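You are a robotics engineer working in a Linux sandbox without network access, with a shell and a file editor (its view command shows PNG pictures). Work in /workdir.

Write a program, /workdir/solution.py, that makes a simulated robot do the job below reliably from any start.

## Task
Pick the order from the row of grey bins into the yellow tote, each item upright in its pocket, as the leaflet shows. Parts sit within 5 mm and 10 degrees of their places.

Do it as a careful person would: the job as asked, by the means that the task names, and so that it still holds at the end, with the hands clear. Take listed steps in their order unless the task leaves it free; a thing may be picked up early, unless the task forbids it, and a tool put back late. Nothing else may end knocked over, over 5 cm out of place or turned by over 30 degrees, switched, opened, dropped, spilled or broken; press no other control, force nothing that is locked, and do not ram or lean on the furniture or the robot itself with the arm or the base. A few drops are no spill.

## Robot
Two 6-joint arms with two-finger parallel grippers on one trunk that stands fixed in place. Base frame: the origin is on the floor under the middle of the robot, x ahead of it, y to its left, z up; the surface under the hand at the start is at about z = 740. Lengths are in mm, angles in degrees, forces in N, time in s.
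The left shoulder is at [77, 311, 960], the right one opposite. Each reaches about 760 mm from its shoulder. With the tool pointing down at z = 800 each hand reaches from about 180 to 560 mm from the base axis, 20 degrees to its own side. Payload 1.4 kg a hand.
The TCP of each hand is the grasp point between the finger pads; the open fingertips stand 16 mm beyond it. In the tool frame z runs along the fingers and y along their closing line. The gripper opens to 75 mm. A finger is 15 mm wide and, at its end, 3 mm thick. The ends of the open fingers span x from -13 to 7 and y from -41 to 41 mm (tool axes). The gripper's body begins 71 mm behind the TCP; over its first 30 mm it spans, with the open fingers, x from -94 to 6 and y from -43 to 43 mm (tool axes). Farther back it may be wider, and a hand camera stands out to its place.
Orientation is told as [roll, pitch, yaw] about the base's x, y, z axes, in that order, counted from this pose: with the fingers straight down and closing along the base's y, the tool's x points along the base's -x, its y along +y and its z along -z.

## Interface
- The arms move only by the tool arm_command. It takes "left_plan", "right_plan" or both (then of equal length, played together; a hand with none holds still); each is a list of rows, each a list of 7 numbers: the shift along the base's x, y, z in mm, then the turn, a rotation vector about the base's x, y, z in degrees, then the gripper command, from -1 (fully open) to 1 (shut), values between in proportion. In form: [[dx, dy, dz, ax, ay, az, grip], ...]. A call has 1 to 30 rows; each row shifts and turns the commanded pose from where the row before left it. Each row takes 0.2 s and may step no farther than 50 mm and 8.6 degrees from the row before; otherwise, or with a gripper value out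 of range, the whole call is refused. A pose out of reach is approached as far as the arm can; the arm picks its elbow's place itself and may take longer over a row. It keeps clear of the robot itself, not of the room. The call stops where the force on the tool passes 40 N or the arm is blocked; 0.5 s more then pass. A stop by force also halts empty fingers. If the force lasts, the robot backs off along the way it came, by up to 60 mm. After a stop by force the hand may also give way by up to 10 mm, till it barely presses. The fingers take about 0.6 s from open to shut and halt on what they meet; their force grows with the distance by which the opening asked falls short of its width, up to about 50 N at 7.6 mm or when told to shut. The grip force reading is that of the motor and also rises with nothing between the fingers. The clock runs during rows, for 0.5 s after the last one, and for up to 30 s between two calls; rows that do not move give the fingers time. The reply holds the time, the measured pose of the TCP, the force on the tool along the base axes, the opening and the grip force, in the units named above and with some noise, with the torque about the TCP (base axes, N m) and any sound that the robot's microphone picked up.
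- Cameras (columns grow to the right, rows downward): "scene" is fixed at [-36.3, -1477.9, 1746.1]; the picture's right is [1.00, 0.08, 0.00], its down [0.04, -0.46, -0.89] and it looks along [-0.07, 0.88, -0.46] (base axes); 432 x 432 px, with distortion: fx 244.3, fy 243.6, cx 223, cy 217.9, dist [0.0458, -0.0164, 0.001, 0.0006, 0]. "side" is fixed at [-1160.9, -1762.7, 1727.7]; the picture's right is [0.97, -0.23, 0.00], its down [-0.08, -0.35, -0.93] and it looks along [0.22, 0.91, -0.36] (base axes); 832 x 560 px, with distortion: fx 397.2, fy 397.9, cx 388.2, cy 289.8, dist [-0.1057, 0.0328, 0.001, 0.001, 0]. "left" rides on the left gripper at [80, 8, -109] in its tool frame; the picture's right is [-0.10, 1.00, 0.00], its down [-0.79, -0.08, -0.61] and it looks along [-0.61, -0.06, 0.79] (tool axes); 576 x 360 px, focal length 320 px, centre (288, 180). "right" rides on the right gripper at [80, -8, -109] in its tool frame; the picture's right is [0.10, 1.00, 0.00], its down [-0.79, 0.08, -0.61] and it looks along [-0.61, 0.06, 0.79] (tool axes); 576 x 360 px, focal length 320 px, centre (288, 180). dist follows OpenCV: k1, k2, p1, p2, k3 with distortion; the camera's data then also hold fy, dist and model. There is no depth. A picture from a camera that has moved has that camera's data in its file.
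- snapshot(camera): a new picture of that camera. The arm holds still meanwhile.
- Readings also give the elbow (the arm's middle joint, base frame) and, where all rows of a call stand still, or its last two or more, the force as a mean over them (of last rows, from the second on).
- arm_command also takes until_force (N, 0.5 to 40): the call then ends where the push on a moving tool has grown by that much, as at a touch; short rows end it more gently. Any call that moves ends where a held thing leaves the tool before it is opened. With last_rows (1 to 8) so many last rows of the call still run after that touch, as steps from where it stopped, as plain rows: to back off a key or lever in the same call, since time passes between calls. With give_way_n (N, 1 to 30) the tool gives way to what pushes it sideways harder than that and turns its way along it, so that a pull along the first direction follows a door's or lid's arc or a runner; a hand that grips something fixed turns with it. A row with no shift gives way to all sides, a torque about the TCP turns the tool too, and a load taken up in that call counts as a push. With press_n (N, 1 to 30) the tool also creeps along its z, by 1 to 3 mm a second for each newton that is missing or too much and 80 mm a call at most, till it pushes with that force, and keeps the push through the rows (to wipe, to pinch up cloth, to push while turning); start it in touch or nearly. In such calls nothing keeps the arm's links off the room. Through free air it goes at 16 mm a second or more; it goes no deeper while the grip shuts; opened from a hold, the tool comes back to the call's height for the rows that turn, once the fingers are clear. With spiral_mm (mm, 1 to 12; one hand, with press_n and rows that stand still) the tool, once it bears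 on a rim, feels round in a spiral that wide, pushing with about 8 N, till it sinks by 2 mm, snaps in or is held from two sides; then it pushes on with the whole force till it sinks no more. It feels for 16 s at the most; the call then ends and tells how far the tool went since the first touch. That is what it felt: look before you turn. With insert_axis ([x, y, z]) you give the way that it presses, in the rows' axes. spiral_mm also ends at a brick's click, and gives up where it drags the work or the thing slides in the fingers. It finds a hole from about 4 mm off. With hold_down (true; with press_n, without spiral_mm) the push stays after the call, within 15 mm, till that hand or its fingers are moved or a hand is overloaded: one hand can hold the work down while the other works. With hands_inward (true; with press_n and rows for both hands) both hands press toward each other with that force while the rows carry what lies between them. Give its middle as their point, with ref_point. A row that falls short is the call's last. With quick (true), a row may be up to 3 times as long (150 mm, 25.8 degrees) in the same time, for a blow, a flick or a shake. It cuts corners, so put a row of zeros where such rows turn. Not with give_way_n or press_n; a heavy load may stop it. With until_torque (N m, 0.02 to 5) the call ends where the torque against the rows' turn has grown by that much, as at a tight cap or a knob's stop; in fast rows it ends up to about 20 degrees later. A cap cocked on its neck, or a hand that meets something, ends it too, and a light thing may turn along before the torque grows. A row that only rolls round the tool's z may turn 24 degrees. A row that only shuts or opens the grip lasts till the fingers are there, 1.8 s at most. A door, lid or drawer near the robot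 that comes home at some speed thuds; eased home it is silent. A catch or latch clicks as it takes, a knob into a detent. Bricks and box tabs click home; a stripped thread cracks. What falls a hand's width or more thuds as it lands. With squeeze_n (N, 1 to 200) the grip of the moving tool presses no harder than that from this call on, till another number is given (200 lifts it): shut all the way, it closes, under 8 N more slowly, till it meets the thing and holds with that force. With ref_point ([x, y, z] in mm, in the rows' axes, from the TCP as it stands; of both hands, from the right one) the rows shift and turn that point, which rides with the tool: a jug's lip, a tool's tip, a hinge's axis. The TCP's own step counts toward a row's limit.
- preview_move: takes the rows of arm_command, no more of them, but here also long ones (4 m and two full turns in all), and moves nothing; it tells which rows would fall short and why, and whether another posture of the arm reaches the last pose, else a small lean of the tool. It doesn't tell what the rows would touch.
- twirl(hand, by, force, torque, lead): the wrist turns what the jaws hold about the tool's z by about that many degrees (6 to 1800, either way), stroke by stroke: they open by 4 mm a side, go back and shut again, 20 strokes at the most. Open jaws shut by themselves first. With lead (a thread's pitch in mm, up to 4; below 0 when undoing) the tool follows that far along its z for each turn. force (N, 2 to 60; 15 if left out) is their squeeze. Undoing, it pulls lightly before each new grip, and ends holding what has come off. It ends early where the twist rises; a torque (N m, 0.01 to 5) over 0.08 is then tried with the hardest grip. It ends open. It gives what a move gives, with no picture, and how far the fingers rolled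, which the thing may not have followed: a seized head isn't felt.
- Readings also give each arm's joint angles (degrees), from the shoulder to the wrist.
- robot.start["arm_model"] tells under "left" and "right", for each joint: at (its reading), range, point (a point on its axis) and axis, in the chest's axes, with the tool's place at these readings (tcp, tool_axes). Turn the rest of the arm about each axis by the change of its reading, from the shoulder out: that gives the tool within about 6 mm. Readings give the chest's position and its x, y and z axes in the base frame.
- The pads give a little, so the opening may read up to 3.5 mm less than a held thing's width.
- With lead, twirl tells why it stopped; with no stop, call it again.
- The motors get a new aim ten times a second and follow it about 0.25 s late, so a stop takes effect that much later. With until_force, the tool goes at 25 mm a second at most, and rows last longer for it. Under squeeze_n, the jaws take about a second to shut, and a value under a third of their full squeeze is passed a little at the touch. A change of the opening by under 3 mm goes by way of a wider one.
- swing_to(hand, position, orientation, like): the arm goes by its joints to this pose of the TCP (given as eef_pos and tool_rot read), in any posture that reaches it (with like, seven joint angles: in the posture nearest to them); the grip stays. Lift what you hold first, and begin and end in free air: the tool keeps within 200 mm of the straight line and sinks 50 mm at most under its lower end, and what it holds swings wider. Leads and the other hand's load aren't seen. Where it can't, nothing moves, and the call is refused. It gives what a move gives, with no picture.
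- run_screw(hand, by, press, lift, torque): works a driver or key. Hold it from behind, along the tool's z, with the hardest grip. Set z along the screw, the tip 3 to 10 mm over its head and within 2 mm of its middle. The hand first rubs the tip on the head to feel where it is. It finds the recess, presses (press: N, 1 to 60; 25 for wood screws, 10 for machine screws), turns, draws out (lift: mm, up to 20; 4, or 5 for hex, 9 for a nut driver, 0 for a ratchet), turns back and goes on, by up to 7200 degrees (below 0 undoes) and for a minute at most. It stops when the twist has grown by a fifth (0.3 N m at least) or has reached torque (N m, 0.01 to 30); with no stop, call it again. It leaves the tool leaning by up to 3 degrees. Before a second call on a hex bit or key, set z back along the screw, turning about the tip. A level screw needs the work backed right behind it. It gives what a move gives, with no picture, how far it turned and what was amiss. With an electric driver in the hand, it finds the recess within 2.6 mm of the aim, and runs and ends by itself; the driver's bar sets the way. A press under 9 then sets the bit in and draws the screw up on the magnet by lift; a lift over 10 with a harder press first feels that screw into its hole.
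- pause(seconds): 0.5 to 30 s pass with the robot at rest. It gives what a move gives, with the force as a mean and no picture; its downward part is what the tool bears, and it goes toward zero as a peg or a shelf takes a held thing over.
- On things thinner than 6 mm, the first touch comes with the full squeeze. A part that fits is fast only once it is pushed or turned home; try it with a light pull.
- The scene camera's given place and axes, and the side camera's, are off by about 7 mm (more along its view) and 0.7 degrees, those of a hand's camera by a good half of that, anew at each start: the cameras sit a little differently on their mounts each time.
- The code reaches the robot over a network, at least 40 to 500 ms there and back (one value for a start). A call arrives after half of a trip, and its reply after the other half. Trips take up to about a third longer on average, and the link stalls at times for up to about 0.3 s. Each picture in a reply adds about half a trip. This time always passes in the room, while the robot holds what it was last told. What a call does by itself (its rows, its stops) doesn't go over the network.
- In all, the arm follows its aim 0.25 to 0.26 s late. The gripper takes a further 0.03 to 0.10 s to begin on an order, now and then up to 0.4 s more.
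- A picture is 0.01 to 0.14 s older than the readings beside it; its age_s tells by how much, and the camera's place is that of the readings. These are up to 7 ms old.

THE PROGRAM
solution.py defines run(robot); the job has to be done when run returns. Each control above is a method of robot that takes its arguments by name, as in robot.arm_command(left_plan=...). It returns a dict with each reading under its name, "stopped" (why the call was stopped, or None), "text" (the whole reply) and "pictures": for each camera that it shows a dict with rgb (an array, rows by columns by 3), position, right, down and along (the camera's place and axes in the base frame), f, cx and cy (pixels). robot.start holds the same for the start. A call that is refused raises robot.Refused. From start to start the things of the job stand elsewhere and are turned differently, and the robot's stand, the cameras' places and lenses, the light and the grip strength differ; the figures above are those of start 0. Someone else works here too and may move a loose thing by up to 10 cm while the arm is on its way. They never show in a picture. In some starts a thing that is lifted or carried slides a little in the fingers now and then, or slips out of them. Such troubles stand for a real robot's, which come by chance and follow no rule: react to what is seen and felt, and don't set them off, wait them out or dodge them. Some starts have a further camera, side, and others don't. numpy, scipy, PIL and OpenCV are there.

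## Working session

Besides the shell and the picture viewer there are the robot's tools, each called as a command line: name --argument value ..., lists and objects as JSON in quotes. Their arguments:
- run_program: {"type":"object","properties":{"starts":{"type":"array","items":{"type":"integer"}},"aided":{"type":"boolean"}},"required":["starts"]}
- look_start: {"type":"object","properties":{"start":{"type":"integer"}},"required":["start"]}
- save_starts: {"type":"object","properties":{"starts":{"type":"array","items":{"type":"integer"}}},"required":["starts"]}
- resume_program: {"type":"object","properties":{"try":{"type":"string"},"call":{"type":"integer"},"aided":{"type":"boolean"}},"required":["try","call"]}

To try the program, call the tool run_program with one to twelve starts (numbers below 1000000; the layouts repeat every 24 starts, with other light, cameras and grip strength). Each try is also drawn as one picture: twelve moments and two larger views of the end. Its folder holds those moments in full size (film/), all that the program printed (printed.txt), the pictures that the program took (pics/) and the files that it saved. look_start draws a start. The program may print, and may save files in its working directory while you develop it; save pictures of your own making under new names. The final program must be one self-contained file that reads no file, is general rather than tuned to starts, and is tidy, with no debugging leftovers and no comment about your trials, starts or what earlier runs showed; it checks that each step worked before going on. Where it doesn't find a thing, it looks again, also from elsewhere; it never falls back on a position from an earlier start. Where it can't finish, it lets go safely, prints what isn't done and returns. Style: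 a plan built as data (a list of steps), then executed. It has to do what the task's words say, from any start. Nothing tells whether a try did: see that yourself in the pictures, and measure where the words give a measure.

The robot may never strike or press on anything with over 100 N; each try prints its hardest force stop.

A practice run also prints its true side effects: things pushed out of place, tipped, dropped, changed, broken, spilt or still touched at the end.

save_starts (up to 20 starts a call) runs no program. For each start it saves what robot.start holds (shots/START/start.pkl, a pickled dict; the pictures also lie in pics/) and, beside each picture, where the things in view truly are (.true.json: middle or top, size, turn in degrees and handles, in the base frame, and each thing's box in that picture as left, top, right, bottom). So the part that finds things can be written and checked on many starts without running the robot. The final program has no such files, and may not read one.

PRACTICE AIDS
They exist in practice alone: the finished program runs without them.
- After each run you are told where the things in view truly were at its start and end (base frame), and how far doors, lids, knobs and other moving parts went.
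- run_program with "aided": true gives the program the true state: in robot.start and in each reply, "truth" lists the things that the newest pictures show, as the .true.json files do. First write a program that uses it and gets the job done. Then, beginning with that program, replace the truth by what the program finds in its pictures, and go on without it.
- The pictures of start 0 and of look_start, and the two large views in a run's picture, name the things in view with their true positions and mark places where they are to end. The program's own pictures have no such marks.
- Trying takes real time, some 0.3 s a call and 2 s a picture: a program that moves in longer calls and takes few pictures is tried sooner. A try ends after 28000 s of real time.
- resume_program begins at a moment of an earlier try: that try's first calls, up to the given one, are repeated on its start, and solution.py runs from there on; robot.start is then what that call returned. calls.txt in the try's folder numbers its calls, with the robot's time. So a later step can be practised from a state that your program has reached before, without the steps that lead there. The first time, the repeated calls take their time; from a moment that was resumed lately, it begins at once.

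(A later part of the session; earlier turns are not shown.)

```bash
cd /workdir && sed -n 1,330p src/c_see.py
```

```text
# ---------------------------------------------------------------------------------------------
# Pictures
# ---------------------------------------------------------------------------------------------

def white_balanced(rgb):
    image = cv2.GaussianBlur(rgb.astype(np.float32), (0, 0), 0.6)
    sample = image[::4, ::4].reshape(-1, 3)
    sample = sample[sample.sum(1) > 120]
    white = np.ones(3, np.float32)
    for limit in (0.35, 0.15, 0.08):
        grey = sample[np.ptp(sample / white, axis=1) < limit * (sample / white).max(1)]
        if len(grey) > 50:
            white = np.median(grey / grey.mean(1, keepdims=True), 0)
    return image / white


def alike(rgb, other):
    """Whether two pictures show the same to within a pixel, whatever their brightness."""
    change = np.subtract(*(np.log(cv2.GaussianBlur(image.mean(2), (0, 0), 1.5) + 20) for image in (rgb, other)))
    return np.quantile(abs(change - cv2.GaussianBlur(change, (0, 0), 5)), 0.995) < 0.08


def tint_of(rgb, kind):
    """How much of this kind's colour each pixel has; that of a finger is darkness."""
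    if kind is FINGER:
        return 60 * np.maximum(6 - np.log(rgb.mean(-1) + 10), 0)
    hue, tolerance = np.radians(kind.hue, dtype=np.float32)
    a = rgb[..., 0] - (rgb[..., 1] + rgb[..., 2]) / 2
    b = (rgb[..., 1] - rgb[..., 2]) * 0.866
    along, across = a * np.cos(hue) + b * np.sin(hue), abs(b * np.cos(hue) - a * np.sin(hue))
    return np.maximum(along - 4 * np.maximum(across - np.tan(tolerance) * abs(along), 0), 0)


def sample(image, pixels):
    x, y = np.moveaxis(np.clip(pixels, -1e4, 1e4).astype(np.float32), -1, 0)
    if not x.size:
        return np.zeros(x.shape + image.shape[2:])
    return cv2.remap(image, np.atleast_2d(x), np.atleast_2d(y), cv2.INTER_LINEAR,
                     borderMode=cv2.BORDER_REPLICATE).reshape(x.shape + image.shape[2:])


class Picture:
    """A hand camera's picture, and where the arm was for it."""

    def __init__(self, arm, data):
        self.arm = arm
        self.joints = arm.read_joints(camera_pose(data) @ inverse(arm.mount))
        self.focal, self.centre = data["f"], np.array([data["cx"], data["cy"]]) - 0.5
        self.rgb = white_balanced(data["rgb"])
        self.opening = arm.reading("width")
        self.tints = {}

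    @property
    def camera(self):
        return self.arm.camera_at(self.joints)

    @property
    def tool(self):
        return self.arm.tool_at(self.joints)

    def project(self, points, pose):
        """The pixels of points; pose is that of their frame in the camera's."""
        seen = points @ pose[:3, :3].T + pose[:3, 3]
        return self.focal * seen[..., :2] / np.maximum(seen[..., 2:], 1.0) + self.centre

    def tint(self, kind):
        if kind not in self.tints:
            self.tints[kind] = tint_of(self.rgb, kind)
        return self.tints[kind]

    def free(self, margin):
        """1 where the picture shows the room, 0 at its border and within margin of the hand."""
        mask = np.zeros(self.rgb.shape[:2], np.uint8)
        mask[3:-3, 3:-3] = 1
        parts = [[(x, y, -64) for x in (8, -94) for y in (-62, 62)]]
        for sign in (-1, 1):
            parts.append([(x, sign * (self.opening / 2 + y), z)
                          for z, back, thickness in zip(FINGER_Z, FINGER_BACK, FINGER_THICKNESS)
                          for x in (FINGER_FRONT, back) for y in (0, thickness)])
        for part in parts:
            pixels = self.project(np.array(part, float), inverse(self.camera) @ self.tool)
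            hull = cv2.convexHull(pixels.round().astype(np.int32))
            cv2.fillConvexPoly(mask, hull, 0)
            cv2.polylines(mask, [hull], True, 0, 2 * margin + 1)
        return mask.astype(np.float32)


# ---------------------------------------------------------------------------------------------
# Fitting the edges of a thing to a picture
# ---------------------------------------------------------------------------------------------

UP = np.array([0.0, 0.0, 1.0])

# Points on a thing's edges, their normals in the picture, and the pixels where they were found.
Sighting = namedtuple("Sighting", "picture points normals found")
# A fitted pose, the share of the visible edges that were found, and those edges.
Fit = namedtuple("Fit", "pose match sighting")

# How far a thing may be from where it is believed to be, as shifts and turns.
ANYWHERE_NEAR = np.array([30, 30, 20, 5, 5, 5.0])
ON_THE_TABLE = np.array([15, 15, 1.0, 0.3, 0.3, 6])
IN_THE_FINGERS = np.array([12, 1.5, 12, 1.5, 12, 2])
IN_A_POCKET = np.array([5, 5, 4.5, 2, 2, 3])
AS_AIMED = np.array([5, 5, 1.5, 0.3, 0.3, 3])
CLOSE_BY = np.array([3, 3, 2, 0.3, 0.3, 0.5])
TUMBLED = np.array([8, 8, 8, 8, 8, 8.0])


def best_of(fits):
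    return max(fits, key=lambda fit: fit.match)


def outline(kind, step, grow=0.0):
    """Points around a thing's footprint, in their order, and the outward normals there."""
    a, b = np.add(kind.half, grow)
    if kind.round:
        angles = np.linspace(0, 360, int(2 * np.pi * a / step), endpoint=False)
        normals = turn(2, angles)[:, :3, 0]
        return a * normals, normals
    points, normals = [], []
    for quarter, (out, along) in enumerate(((a, b), (b, a), (a, b), (b, a))):
        normal, tangent = turn(2, 90.0 * quarter)[:3, :2].T
        spread = np.linspace(-along, along, int(2 * along / step) + 1)
        points += [out * normal + place * tangent for place in spread]
        normals += [normal] * len(spread)
    return np.array(points), np.array(normals)


def goods_edges(kind, eye):
    """Where the colour ends, seen from eye: points, their tangents, and directions away from it."""
    points, normals = outline(kind, 3.0)
    tangents = np.cross(UP, normals)
    ahead = ((eye - points) * normals).sum(1)
    facing = ahead > 0
    steepness = (eye[2] - kind.height) / np.linalg.norm(eye - kind.height * UP)
    top = (facing != (steepness > 0)) & ~(-0.05 < steepness < 0.4)      # seen flat on, a top shines grey
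    edges = [(points[top] + kind.height * UP, tangents[top], normals[top] + UP)]
    (foot, below), (above, _) = kind.bands
    for height, away in ((foot, -UP), (below, UP), (above, -UP)):
        plain = ahead > 0.3 * (height != foot) * np.linalg.norm(eye - points - height * UP, axis=1)
        edges.append(np.broadcast_arrays(points[plain] + height * UP, tangents[plain], away))
    heights = np.concatenate([np.arange(low + 2.0, high, 3.0) for low, high in kind.bands])[:, None]
    for index in np.flatnonzero(facing != np.roll(facing, 1)):
        away = normals[index] + normals[index - 1]
        faded = away * (0.2 if kind.round else 0.65)        # the colour ends just short of the side
        edges.append(np.broadcast_arrays(points[index] - faded + heights * UP, UP, away))
    return [np.concatenate(part) for part in zip(*edges)]


def tote_edges(eye):
    """Likewise for the tote's yellow: its rim, and what shows of the floors of its pockets."""
    def ray_at(points, height):
        return points + (eye - points) * ((height - points[:, 2:]) / (eye[2] - points[:, 2:]))

    edges = []

    def add(points, away, keep):
        edges.append((points[keep], np.cross(UP, away[keep]), away[keep]))

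    inside = TOTE._replace(half=TOTE_INSIDE)
    lip = FOAM_TOP - CHAMFER
    for pocket, kind in POCKETS.items():
        middle = pocket_pose(np.eye(4), pocket)[:3, 3] * (1, 1, 0)
        for height, grow in ((POCKET_FLOOR, 0.0), (lip, 0.0), (FOAM_TOP, CHAMFER)):
            points, normals = outline(kind, 5.0, POCKET_PLAY + grow)
            points = points + middle + height * UP
            at_floor, at_lip, at_top = (outline_distance(kind, ray_at(points, level) - middle) - POCKET_PLAY
                                        for level in (POCKET_FLOOR, lip, FOAM_TOP))
            add(points, normals, (np.maximum(np.maximum(at_floor, at_lip), at_top - CHAMFER) < 0.01)
                & (np.minimum(at_floor, at_lip) < -2)
                & (outline_distance(inside, ray_at(points, TOTE.height)) < -3))
    points, normals = outline(inside, 6.0)
    facing = ((eye - points) * normals).sum(1)
    add(points + TOTE.height * UP, -normals, facing > 0)
    add(points + FOAM_TOP * UP, -normals, facing < -10)
    points, normals = outline(TOTE, 6.0)
    add(points + TOTE.height * UP, normals, ((eye - points) * normals).sum(1) < -5)
    return [np.concatenate(part) for part in zip(*edges)]


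def finger_edges():
    """Likewise for a finger whose inner face lies at y = 0."""
    z = np.arange(-28.0, 15.0, 2.0)
    nodes, backs, thicknesses = np.transpose(FINGER_OUTLINE)
    inner = np.c_[np.interp(z, nodes, backs), 0 * z, z]
    outer = np.c_[FINGER_FRONT + 0 * z, np.interp(z, nodes, thicknesses), z]
    return (np.vstack([inner, outer]), np.vstack([np.gradient(inner, axis=0), np.gradient(outer, axis=0)]),
            np.repeat([[0.0, -1.0, 0.0], [0.0, 1.0, 0.0]], len(z), 0))


def hidden(points, eye, things):
    """Which points lie behind one of the things, seen from eye."""
    covered = np.zeros(len(points), bool)
    for thing in things:
        start, end = carry(inverse(thing.pose), points), carry(inverse(thing.pose), eye[None])
        below = thing.kind.height - start[:, 2]
        share = np.clip(below / np.maximum(end[:, 2] - start[:, 2], 1e-3), 0, 1)
        ray = start + (end - start) * (np.linspace(0, 1, 16)[:, None] * share)[..., None]
        within = (outline_distance(thing.kind, ray) < 1.0) & (ray[..., 2] > -1)
        covered |= (within != within[0]).any(0)
    return covered


def visible_edges(picture, thing, others, held=False):
    """The thing's edge points that the picture should show, their pixels and their normals."""
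    camera = picture.camera
    view = inverse(camera) @ thing.pose
    eye = inverse(view)[:3, 3]
    points, tangents, away = (tote_edges(eye) if thing.kind is TOTE else
                              finger_edges() if thing.kind is FINGER else goods_edges(thing.kind, eye))
    pixels = picture.project(points, view)
    normals = (picture.project(points + 0.1 * tangents, view) - pixels)[:, ::-1] * (1, -1)
    normals *= np.sign((normals * (picture.project(points + 0.1 * away, view) - pixels)).sum(1))[:, None]
    normals /= np.linalg.norm(normals, axis=1, keepdims=True) + 1e-12
    keep = (abs(pixels - picture.centre) < picture.centre - 3).all(1)
    if not held:
        keep &= sample(picture.free(3), pixels) > 0.5
    if thing.pocket:
        keep &= points[:, 2] > FOAM_TOP
    if thing.kind is TOTE:
        for other in others:
            if other.pocket:
                keep &= outline_distance(other.kind, points - pocket_pose(np.eye(4), other.pocket)[:3, 3]) > 8
    keep &= ~hidden(carry(thing.pose, points), camera[:3, 3], [other for other in others if other is not thing])
    return points[keep], pixels[keep], normals[keep]


def best_slide(tint, pixels, normals, reach):
    """The shift in the picture, up to reach, that puts the points on the edges of a colour."""
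    soft = cv2.GaussianBlur(np.sqrt(tint), (0, 0), 1.5)
    slope = np.dstack([cv2.Sobel(soft, -1, 1, 0), cv2.Sobel(soft, -1, 0, 1)])
    steps = np.linspace(-reach, reach, 2 * int(reach / 1.5) + 1)
    slides = np.stack(np.meshgrid(steps, steps), -1).reshape(-1, 2)
    scores = -np.tanh((sample(slope, pixels + slides[:, None]) * normals).sum(-1) / 6).sum(1)
    return slides[scores.argmax()]


def find_edges(tint, pixels, normals, reach):
    """Where the colour ends along each normal, and whether it does so within reach."""
    steps = np.arange(-reach - 1, reach + 1.01, 0.5)
    lines, along = pixels[:, None] + normals[:, None] * steps[:, None], normals[:, None, ::-1] * (1, -1)
    values = np.mean([sample(tint, lines + aside * along) for aside in (-1, 0, 1)], 0)
    drops, steps = values[:, :-2] - values[:, 2:], steps[1:-1]
    best = np.clip((drops * (1 - 0.5 * (steps / (reach + 1)) ** 2)).argmax(1), 1, len(steps) - 2)
    before, peak, after = (drops[np.arange(len(best)), best + k] for k in (-1, 0, 1))
    offset = steps[best] + np.clip(0.25 * (before - after) / np.minimum(before - 2 * peak + after, -1e-6), -0.5, 0.5)
    return pixels + normals * (offset[:, None] - 0.1), (peak > 1.5) & (peak > 0.97 * np.maximum(before, after))


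def misses(sighting, view):
    """How far, in pixels, the edges were found from where they should be."""
    return ((sighting.picture.project(sighting.points, view) - sighting.found) * sighting.normals).sum(1)


def softened(errors, scale):
    return errors / np.sqrt(1 + (errors / scale) ** 2)


def trace(picture, thing, others, spread, reach, held=False):
    """Fit a thing's pose to a picture; it may change by about spread, in the tool's axes if held."""
    pivot = picture.tool if held else shift(*thing.pose[:3, 3])
    rest, to_camera, tint = inverse(pivot) @ thing.pose, inverse(picture.camera), picture.tint(thing.kind)
    fitted, change = Thing(thing.kind, thing.pose, thing.pocket), np.zeros(6)
    others = [other for other in others if other is not thing]
    zoom = 1.0 if thing.kind in (TOTE, FINGER) else max(220 / apart(picture.camera, middle_of(thing)), 1.0)
    for stage, near in enumerate(zoom * np.array([7.0, 5.0, 3.0, 2.0])):
        points, pixels, normals = visible_edges(picture, fitted, others, held)
        if len(points) < 20:
            return Fit(thing.pose, 0.0, None)
        if stage == 0:
            pixels = pixels + best_slide(tint, pixels, normals, reach)
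        found, sure = find_edges(tint, pixels, normals, near)
        sighting = Sighting(picture, points[sure], normals[sure], found[sure])

        def residuals(change, scale):
            errors = misses(sighting, to_camera @ pivot @ nudge(change * spread) @ rest)
            return np.concatenate([softened(errors, scale), change])

        for scale in (50.0, near / 3)[stage > 0:]:
            change = least_squares(residuals, change, args=(scale,), method="lm").x
        fitted.pose = pivot @ nudge(change * spread) @ rest
    good = abs(misses(sighting, to_camera @ fitted.pose)) < zoom
    return Fit(fitted.pose, good.sum() / len(points), Sighting(picture, *(part[good] for part in sighting[1:])))


def sight_fingers(picture):
    """Sightings of the open fingers, with their points in the tool frame."""
    sightings = []
    for sign in (-1, 1):
        place = np.diag([1.0, sign, 1.0, 1.0]) @ shift(y=picture.opening / 2 + FINGER_PAD)
        fit = trace(picture, Thing(FINGER, picture.tool @ place), [], FLAWS_SPREAD[MOUNT], 20, held=True)
        if fit.match > 0.7:
            sightings.append(fit.sighting._replace(points=carry(place, fit.sighting.points)))
    return sightings


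def calibrate(arms, tote, sightings, fingers):
    """Find the arms' flaws and the tote's place that explain the sightings of tote and fingers."""
    def unpack(values):
        flaws = FLAWS_EXPECTED + values[3:].reshape(len(arms), -1) * FLAWS_SPREAD
        return tote.pose @ standing(20 * values[0], 20 * values[1], 0.0, 5 * values[2]), flaws

    def residuals(values, scale):
        pose, flaws = unpack(values)
        parts = [values[3:], 0.01 * values[:3]]
        for arm, its_flaws in zip(arms, flaws):
            own = [sighting for sighting in sightings if sighting.picture.arm is arm]
            if own:
                cameras = arm.camera_at(np.array([sighting.picture.joints for sighting in own]), its_flaws)
                parts += [softened(misses(sighting, view), scale)
                          for sighting, view in zip(own, inverse(cameras) @ pose)]
            view = inverse(arm.mount @ nudge(its_flaws[MOUNT]))
            parts += [softened(misses(sighting, view), scale) for sighting in fingers if sighting.picture.arm is arm]
        return np.concatenate(parts)

    values = np.concatenate([np.zeros(3), *((arm.flaws - FLAWS_EXPECTED) / FLAWS_SPREAD for arm in arms)])
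    for scale in (50.0, 1.5):
        values = least_squares(residuals, values, args=(scale,), method="lm", ftol=1e-3).x
    tote.pose, flaws = unpack(values)
    for arm, its_flaws in zip(arms, flaws):
        arm.flaws = its_flaws


def trace_held(picture, thing, others):
    """Fit a thing in the fingers, which may have sunk and turned between them."""
    def fit_from(pose):
        return trace(picture, Thing(thing.kind, pose), others, IN_THE_FINGERS, 14, held=True)
```

```bash
cd /workdir && sed -n 331,640p src/c_see.py
```

```text
    def support(fit):
        return fit.match * len(fit.sighting.points) if fit.sighting else 0.0

    tool = picture.tool
    fit = fit_from(thing.pose)
    if fit.match > 0.7:
        return fit
    starts = [tool @ shift(x, 0.0, z) @ turn(1, angle) @ inverse(tool) @ thing.pose
              for x in (-16, 0, 16) for z in (-6, 8, 22) for angle in (-20, -10, 0, 10, 20)]
    slid = fit_from(max(map(fit_from, starts), key=support).pose)
    return slid if support(slid) > 1.3 * support(fit) else fit


# ---------------------------------------------------------------------------------------------
# Finding things in views from above
# ---------------------------------------------------------------------------------------------

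def table_grid(cell, around=None, radius=0.0):
    """Places on the table that the arms can reach, or those around one place."""
    low, high = ((170, -720), (840, 720)) if around is None else (around - radius, around + radius)
    return np.stack(np.meshgrid(*(np.arange(a, b, cell) for a, b in zip(low, high))), -1)


def from_above(picture, image, grid, height, camera):
    """An image as it would look from above, if all of it lay at one height."""
    points = np.dstack([grid, np.full(grid.shape[:2], height)])
    return sample(image, picture.project(points, inverse(camera)))


def stencil(kind, yaw, cell, border):
    """The signed distance from a turned footprint, on a small grid around it."""
    count = int((np.hypot(*kind.half) + border) / cell)
    steps = np.arange(-count, count + 1) * cell
    return outline_distance(kind, np.stack(np.meshgrid(steps, steps), -1) @ turn(2, yaw)[:2, :2])


def correlate(image, kernel):
    return cv2.filter2D(image, -1, kernel.astype(np.float32), borderType=cv2.BORDER_CONSTANT)


def spot_tote(picture, tilts=((0, 0),), around=None):
    """Search for the yellow rim around dark foam, trying the camera at some tilts.

    Gives the score and the tote's pose as it seems from where the camera is believed to be.
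    """
    cell, camera = 5.0, picture.camera
    grid = table_grid(cell, around, 330.0)
    yellow = cv2.GaussianBlur(np.minimum(picture.tint(TOTE) / 30, 1), (0, 0), 1.5) * picture.free(0)
    kernels = {}
    for yaw in np.arange(60.0, 121.0, 4.0):
        distance = stencil(TOTE, yaw, cell, 10)
        rim, foam = np.exp(-((distance + 4) / 6) ** 2), np.exp(-((distance + 24) / 6) ** 2)
        kernels[yaw] = rim / rim.sum() - foam / foam.sum()
    best = (0.0, None)
    for tilt in tilts:
        tilted = shift(*camera[:3, 3]) @ nudge((0, 0, 0, *tilt, 0)) @ shift(*-camera[:3, 3]) @ camera
        top = from_above(picture, yellow, grid, TABLE + TOTE.height, tilted)
        for yaw, kernel in kernels.items():
            _, score, _, (column, row) = cv2.minMaxLoc(correlate(top, kernel))
            if score > best[0]:
                best = (score, camera @ inverse(tilted) @ standing(*grid[row, column], TABLE, yaw))
    return best


def search_tote(picture):
    """Fit the tote, either way round, to a picture whose camera may be some degrees off."""
    score, pose = spot_tote(picture)
    if score < 0.15:
        return Fit(None, 0.0, None)
    _, pose = spot_tote(picture, [(roll, pitch) for roll in range(-6, 7, 3) for pitch in range(-6, 10, 3)], pose[:2, 3])
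    return best_of(trace(picture, Thing(TOTE, pose @ turn(2, flip)), [], ANYWHERE_NEAR, 10) for flip in (0, 180))


def top_view(pictures, grid, height):
    """The pictures merged at one height: colour, edge directions, and where any of them saw."""
    colour, edges, weights = 0.0, 0.0, 0.0
    for picture in pictures:
        camera = picture.camera
        layers = np.dstack([cv2.GaussianBlur(picture.rgb, (0, 0), 0.6), picture.free(8)])
        top = from_above(picture, layers, grid, height, camera)
        dx, dy = (cv2.Sobel(np.sqrt(top[..., :3]), -1, *order, scale=1 / 8) for order in ((1, 0), (0, 1)))
        xx, yy, xy = (dx * dx).sum(-1), (dy * dy).sum(-1), (dx * dy).sum(-1)
        drop = camera[2, 3] - height
        steep = drop / np.sqrt(((grid - camera[:2, 3]) ** 2).sum(-1) + drop ** 2)
        weight = (cv2.erode(top[..., 3], None) * np.maximum(steep - 0.2, 0) ** 2).astype(np.float32)[..., None]
        colour = colour + weight * top[..., :3]
        edges = edges + weight * np.dstack([xx - yy, 2 * xy]) / (xx + yy + 0.1)[..., None]
        weights = weights + weight
    return colour / (weights + 1e-9), edges / (weights + 1e-9), (weights[..., 0] > 1e-4).astype(np.float32)


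def top_scores(kind, view, cell):
    """For each place, how well the top of this kind fits there, and at which yaw."""
    colour, edges, seen = view
    if kind is BIN:
        yaws = np.arange(57.0, 124.0, 3.0)
    else:
        yaws = np.arange(0.0, 1 if kind.round else 90 if kind.half[0] == kind.half[1] else 180, 7.5)
    fitting = tint_of(colour, kind) / 20 if kind.hue else 1.5 - np.ptp(colour, axis=2) / 25
    fitting = np.clip(fitting, 0, 1) * seen
    scores = []
    for yaw in yaws:
        distance = stencil(kind, yaw, cell, 6) + (BIN_WALL / 2 if kind is BIN else 0)
        dy, dx = np.gradient(distance / cell)
        line, face = np.exp(-(distance / 1.5) ** 2), distance < -3

        def along(part):
            part = part / part.sum()
            return (correlate(edges[..., 0], part * (dx * dx - dy * dy))
                    + correlate(edges[..., 1], part * 2 * dx * dy)) / np.maximum(correlate(seen, part), 0.7)

        if kind is BIN:
            sides = [along(line * (dx * x + dy * y > 0.7)) for x, y in ((1, 0), (0, 1), (-1, 0), (0, -1))]
            scores.append((np.mean(sides, 0) + np.min(sides, 0)) / 2)
        else:
            scores.append(along(line) * np.clip(correlate(fitting, face / face.sum()) / 0.6, 0, 1) ** 2)
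    return np.max(scores, 0), yaws[np.argmax(scores, 0)]


def tops_of(kind, pictures, around=None, radius=0.0):
    """Things of this kind that the pictures may show, with their scores, the best first."""
    cell = 2.5 if kind is BIN else 2.0
    grid = table_grid(cell, around, radius)
    height = TABLE + kind.height + (0.0 if kind is BIN else BIN_FLOOR / 2)
    scores, yaws = top_scores(kind, top_view(pictures, grid, height), cell)
    peaks = (scores > 0.3) & (scores == cv2.dilate(scores, np.ones((9, 9), np.uint8)))
    return sorted(((score, Thing(kind, standing(*xy, TABLE, yaw)))
                   for score, xy, yaw in zip(scores[peaks], grid[peaks], yaws[peaks])), key=lambda top: -top[0])


def stands_in(thing, container):
    return outline_distance(container.kind, carry(inverse(container.pose), thing.pose[None, :3, 3]))[0] < 0


def overlaps(thing, other):
    points = carry(thing.pose, outline(thing.kind, 10.0, -8.0)[0] + 20 * UP)
    if other.fallen:
        return solid_distance(other, points).min() < 0
    return stands_in(thing, other) or outline_distance(other.kind, carry(inverse(other.pose), points)).min() < 0


def grounded(thing, world):
    """The thing's pose, upright on the table or on the floor of the bin that it stands in."""
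    raised = any(other.kind is BIN and stands_in(thing, other) for other in world)
    return standing(*thing.xy, TABLE + BIN_FLOOR * raised, thing.yaw)


def clearest(pictures, thing, world, count):
    """Those of the pictures that show most of a thing, and from nearest."""
    return sorted(pictures, key=lambda picture: len(visible_edges(picture, thing, world)[0])
                  / apart(picture.camera, thing.pose))[-count:]


def confirm(thing, pictures, world):
    """Fit a standing thing to the pictures that show it best; gives the share of its edges found."""
    thing.pose = grounded(thing, world)
    fits = [trace(picture, thing, world, ON_THE_TABLE, 6) for picture in clearest(pictures, thing, world, 3)]
    fits = [fit for fit in fits if fit.sighting]
    if not fits:
        return 0.0
    weights = [len(fit.sighting.points) ** 2 + 1 for fit in fits]
    change = np.average([six_of(inverse(thing.pose) @ fit.pose) for fit in fits], 0, weights)
    thing.pose = thing.pose @ nudge(change)
    thing.pose = grounded(thing, world)
    return np.average([fit.match for fit in fits], 0, weights)


def find_bins(pictures, tote):
    bins = []
    for score, candidate in tops_of(BIN, pictures):
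        if score > 0.38 and candidate.xy[0] < tote.xy[0] and not any(overlaps(candidate, other) for other in [tote, *bins]):
            bins.append(candidate)
    return bins


def find_goods(wanted, pictures, world, around=None, radius=0.0):
    """Standing goods, where nothing is known to stand; wanted tells how many of each kind.

    More than that are only believed where they show clearly.
    """
    def free(thing, others):
        return not any(other.kind is not BIN and overlaps(thing, other) for other in others)

    candidates = []
    for kind, count in wanted.items():
        tops = []
        for score, thing in tops_of(kind, pictures, around, radius):
            thing.pose = grounded(thing, world)
            in_a_bin = thing.pose[2, 3] > TABLE
            if len(tops) < count + 4 and free(thing, world + tops) and (kind in ORDERED_GOODS or in_a_bin):
                tops.append(thing)
                candidates.append((score * (0.4 + confirm(thing, pictures, world) if kind.hue else 1.0), thing))
    found = []
    for score, thing in sorted(candidates, key=lambda candidate: -candidate[0]):
        expected = sum(other.kind is thing.kind for other in found) < wanted[thing.kind]
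        if score > (0.38 if expected else 0.7) and free(thing, world + found):
            found.append(thing)
    return found


# ---------------------------------------------------------------------------------------------
# Finding a thing that has fallen
# ---------------------------------------------------------------------------------------------

LEAST_FALLEN_MATCH = 0.42       # the share of its edges that has to be found


def room_at(points, world):
    """How far points are from the table and from what is known to be on it, the tote aside."""
    return np.min([points[..., 2] - TABLE, *(solid_distance(thing, points) for thing in world if thing.kind is not TOTE)], 0)


def colour_field(kind, pictures, world, points):
    """How well the pictures agree that these points have a kind's colour; -1 within known solids."""
    bins = [thing for thing in world if thing.kind is BIN]
    votes, views = 0.0, 0.7
    for picture in pictures:
        camera, free = picture.camera, picture.free(3)
        for thing in world:
            if thing.kind not in (BIN, TOTE):
                ring = outline(thing.kind, 10.0, 3.0)[0]
                corners = carry(inverse(camera) @ thing.pose, np.vstack([ring, ring + (thing.kind.height + 3) * UP]))
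                if corners[:, 2].min() > 20:
                    cv2.fillConvexPoly(free, cv2.convexHull(picture.project(corners, np.eye(4)).astype(np.int32)), 0)
        pixels = picture.project(points, inverse(camera))
        seen = sample(free, pixels) > 0.5
        seen[seen] = ~hidden(points[seen], camera[:3, 3], bins)
        coloured = np.clip(12 * picture.tint(kind) / (picture.rgb.max(2) + 10) - 1.3, 0, 1)
        votes += seen * sample(cv2.morphologyEx(coloured, cv2.MORPH_CLOSE, np.ones((7, 7))), pixels)
        views += seen
    return np.where(room_at(points, world) < -1, -1.0, votes / views)


def fallen_guesses(kind, pictures, world):
    """Poses in which a thing of this kind fills a patch of its colour, the best first."""
    cell = 8.0
    grid = table_grid(cell)
    heights = TABLE + np.arange(-cell, 150.0, cell)
    points = np.concatenate([np.dstack([grid, np.full(grid.shape[:2], height)]) for height in heights])
    field = colour_field(kind, pictures, world, points).reshape(len(heights), *grid.shape[:2])
    cells = np.argsort(-ndimage.uniform_filter(field, int(36 / cell)), axis=None)[:500]
    middles, indices = points.reshape(-1, 3)[cells], np.transpose(np.unravel_index(cells, field.shape))
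    rings = [outline(kind, 12.0, grow)[0] for grow in (-3.0, -11.0)]
    body = np.concatenate([ring + (height - kind.height / 2) * UP for ring in rings
                           for low, high in kind.bands for height in np.arange(high - 4, low, -12.0)])
    guesses = []
    for tilt in range(0, 181, 15):
        for heading in np.linspace(0, 360, int(1 + 23 * np.sin(np.radians(tilt))), endpoint=False):
            for spin in (0.0,) if kind.round else np.arange(0.0, period_of(kind), 45.0):
                turned = turn(2, heading) @ turn(1, tilt) @ turn(2, spin)
                places = indices[:, None] + carry(turned, body)[:, ::-1] / cell
                scores = ndimage.map_coordinates(field, places.T, order=0).mean(0)
                guesses.append((scores.max(), shift(*middles[scores.argmax()]) @ turned @ shift(z=-kind.height / 2)))
    return [pose for score, pose in sorted(guesses, key=lambda guess: -guess[0]) if score > 0.25]


def trace_jointly(pictures, thing, world):
    """Fit a thing in any pose to several pictures; gives the share of its edges found."""
    def residuals(change):
        pose = thing.pose @ nudge(change * TUMBLED)
        return np.concatenate([change, *(softened(misses(sighting, view @ pose), 1.5) for sighting, view in seen)])

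    for reach in (10, 5, 3):
        fits = [trace(picture, thing, world, TUMBLED * reach / 10, reach) for picture in pictures]
        seen = [(fit.sighting, inverse(fit.sighting.picture.camera)) for fit in fits if fit.match > 0.25]
        thing.pose = thing.pose @ nudge(least_squares(residuals, np.zeros(6), method="lm").x * TUMBLED)
    fits = [trace(picture, thing, world, TUMBLED / 12, 2) for picture in pictures]
    counts = [len(visible_edges(picture, thing, world)[0]) for picture in pictures]
    return np.dot([fit.match for fit in fits], counts) / (sum(counts) + 20)


def fit_fallen(kind, pose, pictures, world):
    """The match and the thing that fit the pictures best near this pose, with either end up."""
    fits = []
    for ends in (np.eye(4), shift(z=kind.height) @ turn(0, 180.0)):
        thing = Thing(kind, pose @ ends, fallen=True)
        match = trace_jointly(clearest(pictures, thing, world, 4), thing, world)
        if kind.round:
            x, y, _ = thing.pose[:3, 2]
            thing.pose = standing(*thing.pose[:3, 3], np.degrees(np.arctan2(y, x))) @ turn(1, tilt_of(thing.pose))
        points = carry(thing.pose, outline(kind, 10.0)[0] + np.linspace(0, kind.height, 5)[:, None, None] * UP)
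        fits.append((match * (room_at(points, world).min() > -8), thing))
    return max(fits, key=lambda fit: fit[0])


def find_fallen(kind, pictures, world):
    """A thing of this kind in whatever pose, where nothing is known to be; None if there is none."""
    tried = []
    for pose in fallen_guesses(kind, pictures, world):
        if len(tried) < 5 and all(unlike(kind, pose, other) for other in tried):
            tried.append(pose)
    fits = [fit_fallen(kind, pose, pictures, world) for pose in tried]
    return max([(LEAST_FALLEN_MATCH, None), *fits], key=lambda fit: fit[0])[1]


def unlike(kind, pose, other):
    """Whether two poses differ by more than a fit makes up for, whichever end is up."""
    middle, change = shift(z=kind.height / 2), inverse(other) @ pose
    spun = 0.0 if kind.round else wrap(yaw_of(change), period_of(kind))
    return apart(pose @ middle, other @ middle) > 25 or abs(wrap(tilt_of(change), 180)) > 25 or abs(spun) > 25
```

```bash
cd /workdir && cat src/d_plan.py; sed -n 1,290p src/e_job.py
```

```text
# ---------------------------------------------------------------------------------------------
# Choosing grips
# ---------------------------------------------------------------------------------------------

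HOVER = 40.0                    # how far above its goal the tool is aimed
REGRIP_COST = 10.0

# The hand's lean from the thing's axis, the TCP's depth below the top, the side, and how far
# the TCP stays short of the axis.
Grip = namedtuple("Grip", "lean depth quarter short")
# A manner of taking or leaving a thing: what the opening exceeds its width by, what speaks against
# it, the height from which the thing is let go, how far the hand is off centre, and how far the
# tapering flanks of the fingers may push something aside.
Manner = namedtuple("Manner", "play cost rise aside brush", defaults=(0.0, 0.0, 0.0))
TAKE = (Manner(22, 0.0), Manner(14, 1.5))
TAKE_OR_PRISE = TAKE + tuple(Manner(14, 14 + abs(aside) / 2, aside=aside, brush=12) for aside in (0, -4, 4, -13, 13))
SET_DOWN = (Manner(9, 0.0),)
INSERT = tuple(Manner(9, rise / 3, rise) for rise in (0, 7, 14))
# A way to stand at a thing: the tool's pose, the fingers' opening, and what speaks against it.
Stance = namedtuple("Stance", "cost tool opening rise")


@dataclass
class Load:
    """What a hand holds; hold is the tool's pose in the thing's frame."""
    thing: Thing
    hold: np.ndarray
    width: float


def hand_spheres(opening, side, brush):
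    """Centres and radii, in the tool frame, of spheres that cover the hand and its fingers' way."""
    camera = shift(88.5, 9 * side, -120) @ turn(1, -37.5)
    corners = np.array([(x, y, z) for x in (-9, 9) for y in (-9, 9) for z in (-9, 9)], float)
    spheres = [(*corner, 7) for corner in carry(camera, corners)]
    spheres += [(65, 9 * side, -124, 12), (40, 9 * side, -125, 12), (-20, 0, -150, 48), (-44, 0, -166, 45)]
    spheres += [(x, y, z, 4) for x, z in ((8, -100), (8, -64), (-25, -64), (-60, -64), (-90, -64))
                for y in range(-60, 61, 20)]
    for z, back, thickness in zip(FINGER_Z, FINGER_BACK, FINGER_THICKNESS):
        outer = opening / 2 + FINGER_PAD + max(thickness - brush, FINGER_THICKNESS[0])
        points = [(x, outer) for x in np.linspace(FINGER_FRONT, min(back + brush, FINGER_BACK[0]), 4)]
        if z > -35:
            points += [(x, y) for x in (FINGER_FRONT, back)[:1 + (z > 0)]
                       for y in np.linspace(opening / 2 - 10, outer, 3, endpoint=False)]
        spheres += [(x, sign * y, z, 0) for x, y in points for sign in (-1, 1)]
    spheres = np.array(spheres, float)
    return spheres[:, :3], spheres[:, 3]


def clearance(arm, tools, opening, obstacles, brush=0.0):
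    """The hand's distance from the nearest obstacle, at each of these poses."""
    centres, radii = hand_spheres(opening, arm.side, brush)
    points = carry(tools, centres)
    middles = carry(tools, np.array([[10.0, 0.0, -70.0]]))[:, 0, :2]
    nearest = (points[..., 2] - radii - TABLE).min(-1)
    for thing in obstacles:
        near = np.linalg.norm(middles - middle_of(thing)[:2, 3], axis=1) < 140 + np.hypot(*thing.kind.half)
        if near.any():
            distance = (solid_distance(thing, points[near]) - radii).min(-1)
            nearest[near] = np.minimum(nearest[near], distance)
    return nearest


def pose_costs(arm, tools, opening, obstacles, brush=0.0):
    """How bad each tool pose is, for its joints and its clearance; infinite if it won't do."""
    costs = np.full(len(tools), np.inf)
    room = np.zeros(len(tools))
    able = (tools[:, 1, 3] * arm.side > -260) & (abs(tools[:, 2, 1]) < 0.55) & (tools[:, 2, 2] < 0)
    room[able] = arm.joint_room(tools[able])
    able = np.flatnonzero(room > 1.5)
    room[able] = np.minimum(room[able], arm.joint_room(shift(z=HOVER) @ tools[able]) + 1.0)
    able = np.flatnonzero(room > 1.5)
    if len(able):
        free = np.minimum(clearance(arm, tools[able], opening, obstacles, brush), arm.body_room(tools[able]) + 4.0)
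        wrist_side = arm.joints_for(tools[able])[:, 4]
        costs[able] = np.where(free > 1.0, 12 * np.exp(-free / 3) + 4 * np.exp(-room[able] / 6)
                               + (wrist_side / 45) ** 2 + (tools[able, 2, 1] / 0.3) ** 2, np.inf)
        for failed in arm.misgivings:
            costs[able] += 5 * np.exp(-((six_of(inverse(failed) @ tools[able]) / 20) ** 2).sum(1))
    return costs


def stances(arm, kind, poses, holds, width, obstacles, manners):
    """The best stance, in one of these manners, for each pose of a thing and each hold."""
    rolls = kind.round and tilt_of(poses[0]) > 30
    manners = [manner for manner in manners if rolls or abs(manner.aside) < manner.play / 2]
    openings = np.minimum([width + manner.play for manner in manners], FULL_OPENING)
    spins = np.add.outer((0, 180), (0, -15, 15, -30, 30)).ravel() if rolls else np.arange(0.0, 360.0, period_of(kind))
    spun = poses[:, None, None] @ turn(2, spins) @ holds[:, None]
    best = Stance(np.full(spun.shape[:2], np.inf), spun[:, :, 0].copy(), *np.zeros((2, *spun.shape[:2])))
    for manner, opening in zip(manners, openings):
        tools = shift(z=manner.rise) @ spun @ shift(y=manner.aside)
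        costs = pose_costs(arm, tools.reshape(-1, 4, 4), opening, obstacles, manner.brush)
        costs = costs.reshape(tools.shape[:3]) + manner.cost
        better = costs.min(-1) < best.cost
        for part, value in zip(best, (costs.min(-1)[better], tools[better, costs.argmin(-1)[better]], opening, manner.rise)):
            part[better] = value
    return best


def stance(arm, kind, pose, hold, width, obstacles, manners):
    return Stance(*(part[0, 0] for part in stances(arm, kind, pose[None], hold[None], width, obstacles, manners)))


def quarters_of(kind):
    return (0, 90) if period_of(kind) == 180 else (0,)


def grips_for(kind, fallen=False):
    """A standing thing is taken by its top; a fallen one anywhere, with the fingers off the floor."""
    quarters = quarters_of(kind)
    if not fallen:
        return [Grip(lean, depth, quarter, 0.0)
                for quarter in quarters for lean in range(0, 71, 5) for depth in (6, 12, 18, 25, 32)]
    return [Grip(lean, depth, quarter, short * np.sin(np.radians(lean)))
            for quarter in quarters for lean in range(-150, 151, 10) for depth in (15, 28, 43, 58, 71)
            for short in {28 - kind.half[quarter // 90], 11 if kind.round else kind.half[quarter // 90] - 2}
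            if abs(np.cos(np.radians(lean))) * (depth if abs(lean) < 90 else kind.height - depth) < 33]


def width_in(kind, grip):
    return 2.0 * kind.half[1 if grip.quarter == 0 else 0]


def hold_of(kind, grip):
    return turn(2, grip.quarter) @ tool_pose(-grip.short, 0.0, kind.height - grip.depth, 0.0, grip.lean)


def grip_costs(arms, kind, grips, poses, obstacles, manners, wanted=True):
    """The cost of each wanted grip of each arm at each of these poses of a thing."""
    costs = np.full((len(poses), len(arms), len(grips)), np.inf)
    own = np.array([(grip.lean / 85) ** 2 + np.exp((12 - grip.depth) / 7) for grip in grips])
    for arm, its_costs, its_wanted in zip(arms, costs.swapaxes(0, 1), np.broadcast_to(wanted, costs.shape[1:])):
        for quarter in (0, 90):
            chosen = [index for index, grip in enumerate(grips) if grip.quarter == quarter and its_wanted[index]]
            if chosen and len(poses):
                holds = np.array([hold_of(kind, grips[index]) for index in chosen])
                width = width_in(kind, grips[chosen[0]])
                its_costs[:, chosen] = stances(arm, kind, poses, holds, width, obstacles, manners).cost
    return costs + own


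def free_spots(kind, surface, obstacles, lying=False):
    """Poses where a thing can stand or lie for a while, within the known part of the table."""
    places = table_grid(25.0).reshape(-1, 2)
    places = places[((places > surface[0] + 40) & (places < surface[1] - 40)).all(1)]
    floors = np.array([grounded(Thing(kind, shift(*place)), obstacles) for place in places])
    turns = turn(2, np.arange(0.0, period_of(kind), 15.0))
    if lying:
        turns = np.concatenate([turn(2, np.arange(0.0, 360.0, 20.0)) @ shift(-kind.height / 2, 0.0, kind.half[quarter // 90])
                                @ turn(1, 90.0) @ turn(2, quarter) for quarter in quarters_of(kind)])
    poses = (floors[:, None] @ turns).reshape(-1, 4, 4)
    points = carry(poses, np.outer((22, 45, 68), UP))
    points[..., 2] = TABLE + 25
    gaps = np.min([solid_distance(thing, points) if thing.kind is not BIN else
                   abs(outline_distance(BIN, carry(inverse(thing.pose), points)) + BIN_WALL / 2) - BIN_WALL / 2
                   for thing in obstacles], (0, 2))
    return poses[gaps > (max(kind.half) + 8 if lying else np.hypot(*kind.half) + 12)]


def cheapest(spots, costs):
    """The spots that cost least on either side of the robot, and their costs."""
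    sides = [np.flatnonzero(np.isfinite(costs) & (spots[:, 1, 3] * side > 0)) for side in (1, -1)]
    best = np.concatenate([side[np.argsort(costs[side])[:120]] for side in sides])
    return spots[best], costs[best]


# ---------------------------------------------------------------------------------------------
# The steps
# ---------------------------------------------------------------------------------------------

# Views of the whole table: inward heading, distance from the first joint's axis, height, lean.
SURVEY_VIEWS = ((-35, 280, 1020, 6), (-15, 380, 1020, 14), (-8, 240, 1000, 0),
                (10, 380, 1020, 14), (18, 260, 1000, 0), (42, 300, 1010, 5))
# Views of the tote, to calibrate on: the fingers' opening, the distance short of its middle,
# height, lean, inward twist.
TOTE_VIEWS = ((75, 130, 935, 12, -20), (75, 90, 905, 30, 10), (0, 130, 895, 45, -20), (0, 200, 910, 58, 0))

EASY_REACH = 6.0                # the cost of a pocket up to which tote and bins stay where they are
MOST_PULL = 44.0
HOOK_PLAY = 3.0
TRIES = 5


class Job:
    """What is known of the table, and the steps that change it."""

    def __init__(self, robot):
        self.arms = [Arm(robot, "left"), Arm(robot, "right")]
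        self.tote = None
        self.homes = None
        self.surface = None
        self.world = []
        self.asides = cycle((0.0, 9.0, -8.0))

    def without(self, thing):
        return [other for other in self.world if other is not thing]

    def loose(self, kind):
        return [thing for thing in self.world if thing.kind is kind and not thing.pocket]

    def pocketed(self, kind):
        return sum(thing.kind is kind for thing in self.world if thing.pocket)

    def empty_pockets(self, kind):
        """The farthest comes first, as the hand has to reach over the nearer ones."""
        filled = {thing.pocket for thing in self.world}
        pockets = [pocket for pocket, its_kind in POCKETS.items() if its_kind is kind and pocket not in filled]
        return sorted(pockets, key=lambda pocket: -pocket_pose(self.tote.pose, pocket)[0, 3])

    def missing(self, kind):
        return len(self.loose(kind)) < len(self.empty_pockets(kind))

    def place_tote(self, pose):
        self.tote.pose = pose
        for thing in self.world:
            if thing.pocket:
                thing.pose = pocket_pose(pose, thing.pocket)

    def park(self, arms):
        for arm in arms:
            inward, *rest = SURVEY_VIEWS[0]
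            goal = arm.polar_pose(-arm.side * inward, *rest)
            if apart(arm.pose, goal) > 30:
                arm.travel(goal)

    def make_way_for(self, arm):
        self.park([other for other in self.arms if other is not arm])

    def nearer_arm(self, xy):
        return min(self.arms, key=lambda arm: arm.bearing(xy)[1])

    # ----- Looking -----

    def sweep(self):
        """Pictures of the whole table from both hands, each time from other headings."""
        pictures, aside = [], next(self.asides)
        for arm in self.arms:
            self.make_way_for(arm)
            arm.rise()
            arm.opening = 0.0
            for inward, *rest in SURVEY_VIEWS:
                arm.travel(arm.polar_pose(-arm.side * (inward + aside), *rest))
                pictures.append(arm.look())
        return pictures

    def tote_view(self, arm, back, z, lean, twist):
        heading, distance = arm.bearing(self.tote.xy)
        poses = np.array([arm.polar_pose(heading, distance - back - more, z, lean, -arm.side * twist)
                          for more in range(0, 250, 5)])
        return poses[np.minimum(arm.joint_room(poses), 6.0).argmax()]

    def calibrate_on(self, pictures, fingers):
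        """Calibrate on those of the pictures that show the tote and agree about it."""
        fits = [trace(picture, self.tote, [], ANYWHERE_NEAR, 25) for picture in pictures]
        sightings = [fit.sighting for fit in fits if fit.match > 0.75 and len(fit.sighting.points) > 60]
        while all(sum(sighting.picture.arm is arm for sighting in sightings) > len(pictures) / 10 for arm in self.arms):
            calibrate(self.arms, self.tote, sightings, fingers)
            errors = [np.median(abs(misses(sighting, inverse(sighting.picture.camera) @ self.tote.pose)))
                      for sighting in sightings]
            if max(errors) < 1.5:
                return
            del sightings[np.argmax(errors)]
        raise Failure("the views of the tote do not agree")

    def get_bearings(self):
        """Find the tote, calibrate both arms on it, and find what else stands on the table."""
        pictures = self.sweep()
        fits = [fit for fit in map(search_tote, pictures) if fit.match > 0.88]
        fits.sort(key=lambda fit: len(fit.sighting.points))
        best = list({fit.sighting.picture.arm: fit for fit in fits}.values())
        if len(best) < 2 or abs(wrap(yaw_of(best[0].pose) - yaw_of(best[1].pose))) > 20:
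            raise Failure("the tote does not show well enough")
        self.tote = Thing(TOTE, standing(*fits[-1].pose[:2, 3], TABLE, yaw_of(fits[-1].pose)))
        fingers = [sighting for arm in self.arms for sighting in sight_fingers(arm.first_picture)]
        calibrate(self.arms, self.tote, [fit.sighting for fit in best], fingers)
        self.calibrate_on(pictures, fingers)
        close_ups = []
        for arm in reversed(self.arms):
            self.make_way_for(arm)
            for opening, *view in TOTE_VIEWS:
                arm.opening = opening
                arm.travel(self.tote_view(arm, *view))
                close_ups.append(arm.look())
                fingers += sight_fingers(close_ups[-1]) if opening else []
        self.calibrate_on(pictures + close_ups, fingers)
        self.take_stock(pictures)
        self.homes = np.array([box.xy for box in [self.tote, *self.loose(BIN)]])
        corners = [carry(thing.pose, outline(thing.kind, 20.0)[0])[:, :2] for thing in self.world]
        self.surface = np.concatenate(corners).min(0), np.concatenate(corners).max(0)

    def take_stock(self, pictures):
        """Find the bins, and all goods that are not in their pockets yet."""
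        self.world = [self.tote] + [thing for thing in self.world if thing.pocket]
        self.world += find_bins(pictures, self.tote)
        wanted = {**{kind: len(self.empty_pockets(kind)) for kind in ORDERED_GOODS}, **dict.fromkeys(OTHER_GOODS, 1)}
        self.world += find_goods(wanted, pictures, self.world)
        for kind in ORDERED_GOODS:
            while self.missing(kind) and self.add_stray(find_fallen(kind, pictures, self.world)):
                pass

    def add_stray(self, thing):
        """Enter a thing that was found in some pose: in its pocket, standing or fallen."""
        if thing:
            for pocket in self.empty_pockets(thing.kind):
                pose = pocket_pose(self.tote.pose, pocket)
                if apart(pose, thing.pose) < 10 and tilt_of(thing.pose) < 10:
                    thing.pose, thing.pocket, thing.fallen = pose, pocket, False
            self.world.append(thing)
        return thing

    def look_at_tote(self, arm):
        """Bring the tote's place up to date, as it may have been moved; gives the picture."""
        self.make_way_for(arm)
        arm.rise()
        arm.opening = 0.0
        for twist, higher in ((0.0, 0.0), (25.0, 40.0), (-25.0, 40.0)):
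            arm.travel(shift(z=higher) @ arm.view_of(self.tote.pose[:3, 3] + 30 * UP, twist, 10.0))
            picture = arm.look()
            if self.find_tote(picture):
                return picture
        raise Failure("the tote does not show well enough")

    def look_again(self):
        pictures = self.sweep()
        self.look_at_tote(self.nearer_arm(self.tote.xy))
        self.take_stock(pictures)

    def count_goods(self):
        """Everything that the order needs has to be found before the hands go among the goods."""
        for looks_left in (2, 1, 0):
            missing = [kind.name for kind in ORDERED_GOODS if self.missing(kind)]
            if not missing:
                return
            if looks_left:
                self.look_again()
        raise Failure("not found: " + ", ".join(missing))

    def in_the_way(self, picture):
        """What may hide something in a picture: the things on the table, and the load."""
        load = picture.arm.load
        return self.world + ([Thing(load.thing.kind, picture.tool @ inverse(load.hold))] if load else [])

    def find_tote(self, picture):
        """Fit the tote to a picture; tells whether it shows well enough for that."""
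        known = standing(*self.tote.xy, TABLE, self.tote.yaw)
        self.place_tote(known)
        fit = trace(picture, self.tote, self.in_the_way(picture), ON_THE_TABLE, 10)
        if fit.match < 0.7:
            _, pose = spot_tote(picture, around=self.tote.xy)
            if pose is not None:
                self.place_tote(pose @ turn(2, 180.0 * (abs(wrap(yaw_of(pose) - self.tote.yaw)) > 90)))
                fit = best_of([fit, trace(picture, self.tote, self.in_the_way(picture), ON_THE_TABLE, 15)])
        self.place_tote(fit.pose if fit.match > 0.6 else known)
        return fit.match > 0.6

    def refresh(self, pictures, around):
        """Bring the loose goods around a place up to date; gives those that were seen."""
        near = [thing for kind in ORDERED_GOODS for thing in self.loose(kind)
                if np.linalg.norm(thing.xy - around) < 150 and not thing.fallen]
        wanted = {kind: sum(thing.kind is kind for thing in near) for kind in ORDERED_GOODS if self.empty_pockets(kind)}
        found = find_goods(wanted, pictures, [thing for thing in self.world if thing not in near], around, 185.0)
        ways = np.array([[min(apart(thing.pose, other.pose), 125.0) if thing.kind is other.kind else 125.0
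                          for other in found] for thing in near]).reshape(len(near), len(found))
        seen = []
        for row, column in zip(*linear_sum_assignment(np.sqrt(ways))):
            if ways[row, column] < 125:
                near[row].pose = found[column].pose
                seen.append(near[row])
        self.world += [other for other in found if not any(other.pose is thing.pose for thing in seen)]
        return seen

    def find_again(self, thing):
        """Look at a thing and its neighbours, as they may have been moved."""
        place = carry(thing.pose, (thing.kind.height / 2 if thing.fallen else 70) * UP)[0]
        arm, pictures = self.nearer_arm(place[:2]), []
        self.make_way_for(arm)
        arm.rise()
        arm.opening = 0.0 if thing.fallen else FULL_OPENING
        for twist, higher in ((0.0, 0.0), (25.0, 40.0), (-25.0, 40.0)):
            arm.travel(shift(z=higher) @ arm.view_of(place - (0.0, 4 * twist, 0.0), twist, higher / 4))
            pictures.append(arm.look())
            if thing in self.refresh(pictures, place[:2]):
                return
        self.world.remove(thing)
        match, found = fit_fallen(thing.kind, thing.pose, pictures, self.world) if thing.fallen else (0.0, None)
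        if match < LEAST_FALLEN_MATCH:
            raise Failure(f"the {thing.kind.name} is no longer where it was")
        thing.pose = found.pose
        self.world.append(thing)

    def has_slid(self, arm, picture):
        """Bring the hold up to date; tells whether the load has slid in the fingers."""
        load, tool = arm.load, picture.tool
        known = tool @ inverse(load.hold)
        fit = trace_held(picture, Thing(load.thing.kind, known), self.world)
        change = six_of(inverse(known) @ fit.pose)
        slid = np.linalg.norm(change[:3]) > 7 or np.linalg.norm(change[3:]) > 6
        if fit.match < 0.5:
            return False
        load.hold = inverse(known @ nudge(change if slid else change / 3)) @ tool
        return slid

    def sits_right(self, thing, picture):
        fit = trace(picture, thing, self.world, IN_A_POCKET, 10)
        return fit.match > 0.55 and apart(middle_of(Thing(thing.kind, fit.pose)), middle_of(thing)) < 10

    # ----- Deciding -----

    def insert_costs(self, kind, pocket, obstacles, fallen=False):
        pose = pocket_pose(self.tote.pose, pocket)
        return grip_costs(self.arms, kind, grips_for(kind, fallen), pose[None], obstacles, INSERT)[0]

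    def hardest_pocket(self, obstacles):
        """The cost of the hardest pocket, as they are filled in their turn."""
        costs = []
        for kind in ORDERED_GOODS:
            obstacles = [thing for thing in obstacles if thing.kind is not kind]
            for pocket in self.empty_pockets(kind):
                costs.append(self.insert_costs(kind, pocket, obstacles).min())
                obstacles.append(Thing(kind, pocket_pose(self.tote.pose, pocket)))
        return max(costs)

    def standing_spots(self, kind, pocket, obstacles):
        """Free spots to change the grip at, and the cost of going on from each to the pocket."""
        insert, spots = self.insert_costs(kind, pocket, obstacles), free_spots(kind, self.surface, obstacles)
        easiest = np.isfinite(insert) & (insert <= np.sort(insert)[:, 7:8])
        onward = grip_costs(self.arms, kind, grips_for(kind), spots, obstacles, TAKE, easiest) + insert
        return cheapest(spots, onward.min((1, 2)))

    def lying_spots(self, kind, obstacles):
        """Free spots to lay a thing at, and the cost of going on by standing it up."""
        spots = free_spots(kind, self.surface, obstacles, lying=True)
        grips = [grip for grip in grips_for(kind, fallen=True) if 30 < grip.lean < 80 and grip.depth == 15]
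        steep = np.array([grip.lean > 60 for grip in grips])
        onward = grip_costs(self.arms, kind, grips, spots, obstacles, TAKE) + (3 + steep) * REGRIP_COST
        return cheapest(spots, onward.min((1, 2)))

    def routes(self, thing, pocket):
        """For each arm and grip, the cost of bringing a thing into a pocket: at once, and in stages."""
        kind, others, grips = thing.kind, self.without(thing), grips_for(thing.kind, thing.fallen)
        take = grip_costs(self.arms, kind, grips, thing.pose[None], others, TAKE_OR_PRISE)[0]
        direct, staged = take + self.insert_costs(kind, pocket, others, thing.fallen), take + np.inf
        if direct.min() > take.min() + self.insert_costs(kind, pocket, others).min() + REGRIP_COST:
            usual = [thing.fallen or (grip.lean % 10 == 0 and grip.depth == 25) for grip in grips]
            wanted = np.isfinite(take) & (usual | (take == take.min(1, keepdims=True)))
            stages = [self.standing_spots(kind, pocket, others)]
            if thing.fallen:
                stages.append(self.lying_spots(kind, others))
            for spots, onward in stages:
                stand = grip_costs(self.arms, kind, grips, spots, others, SET_DOWN, wanted)
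                staged = np.minimum(staged, take + (stand + onward[:, None, None]).min(0, initial=np.inf) + REGRIP_COST / 2)
        return np.array([direct, staged])

    def choose_thing(self, kind):
```

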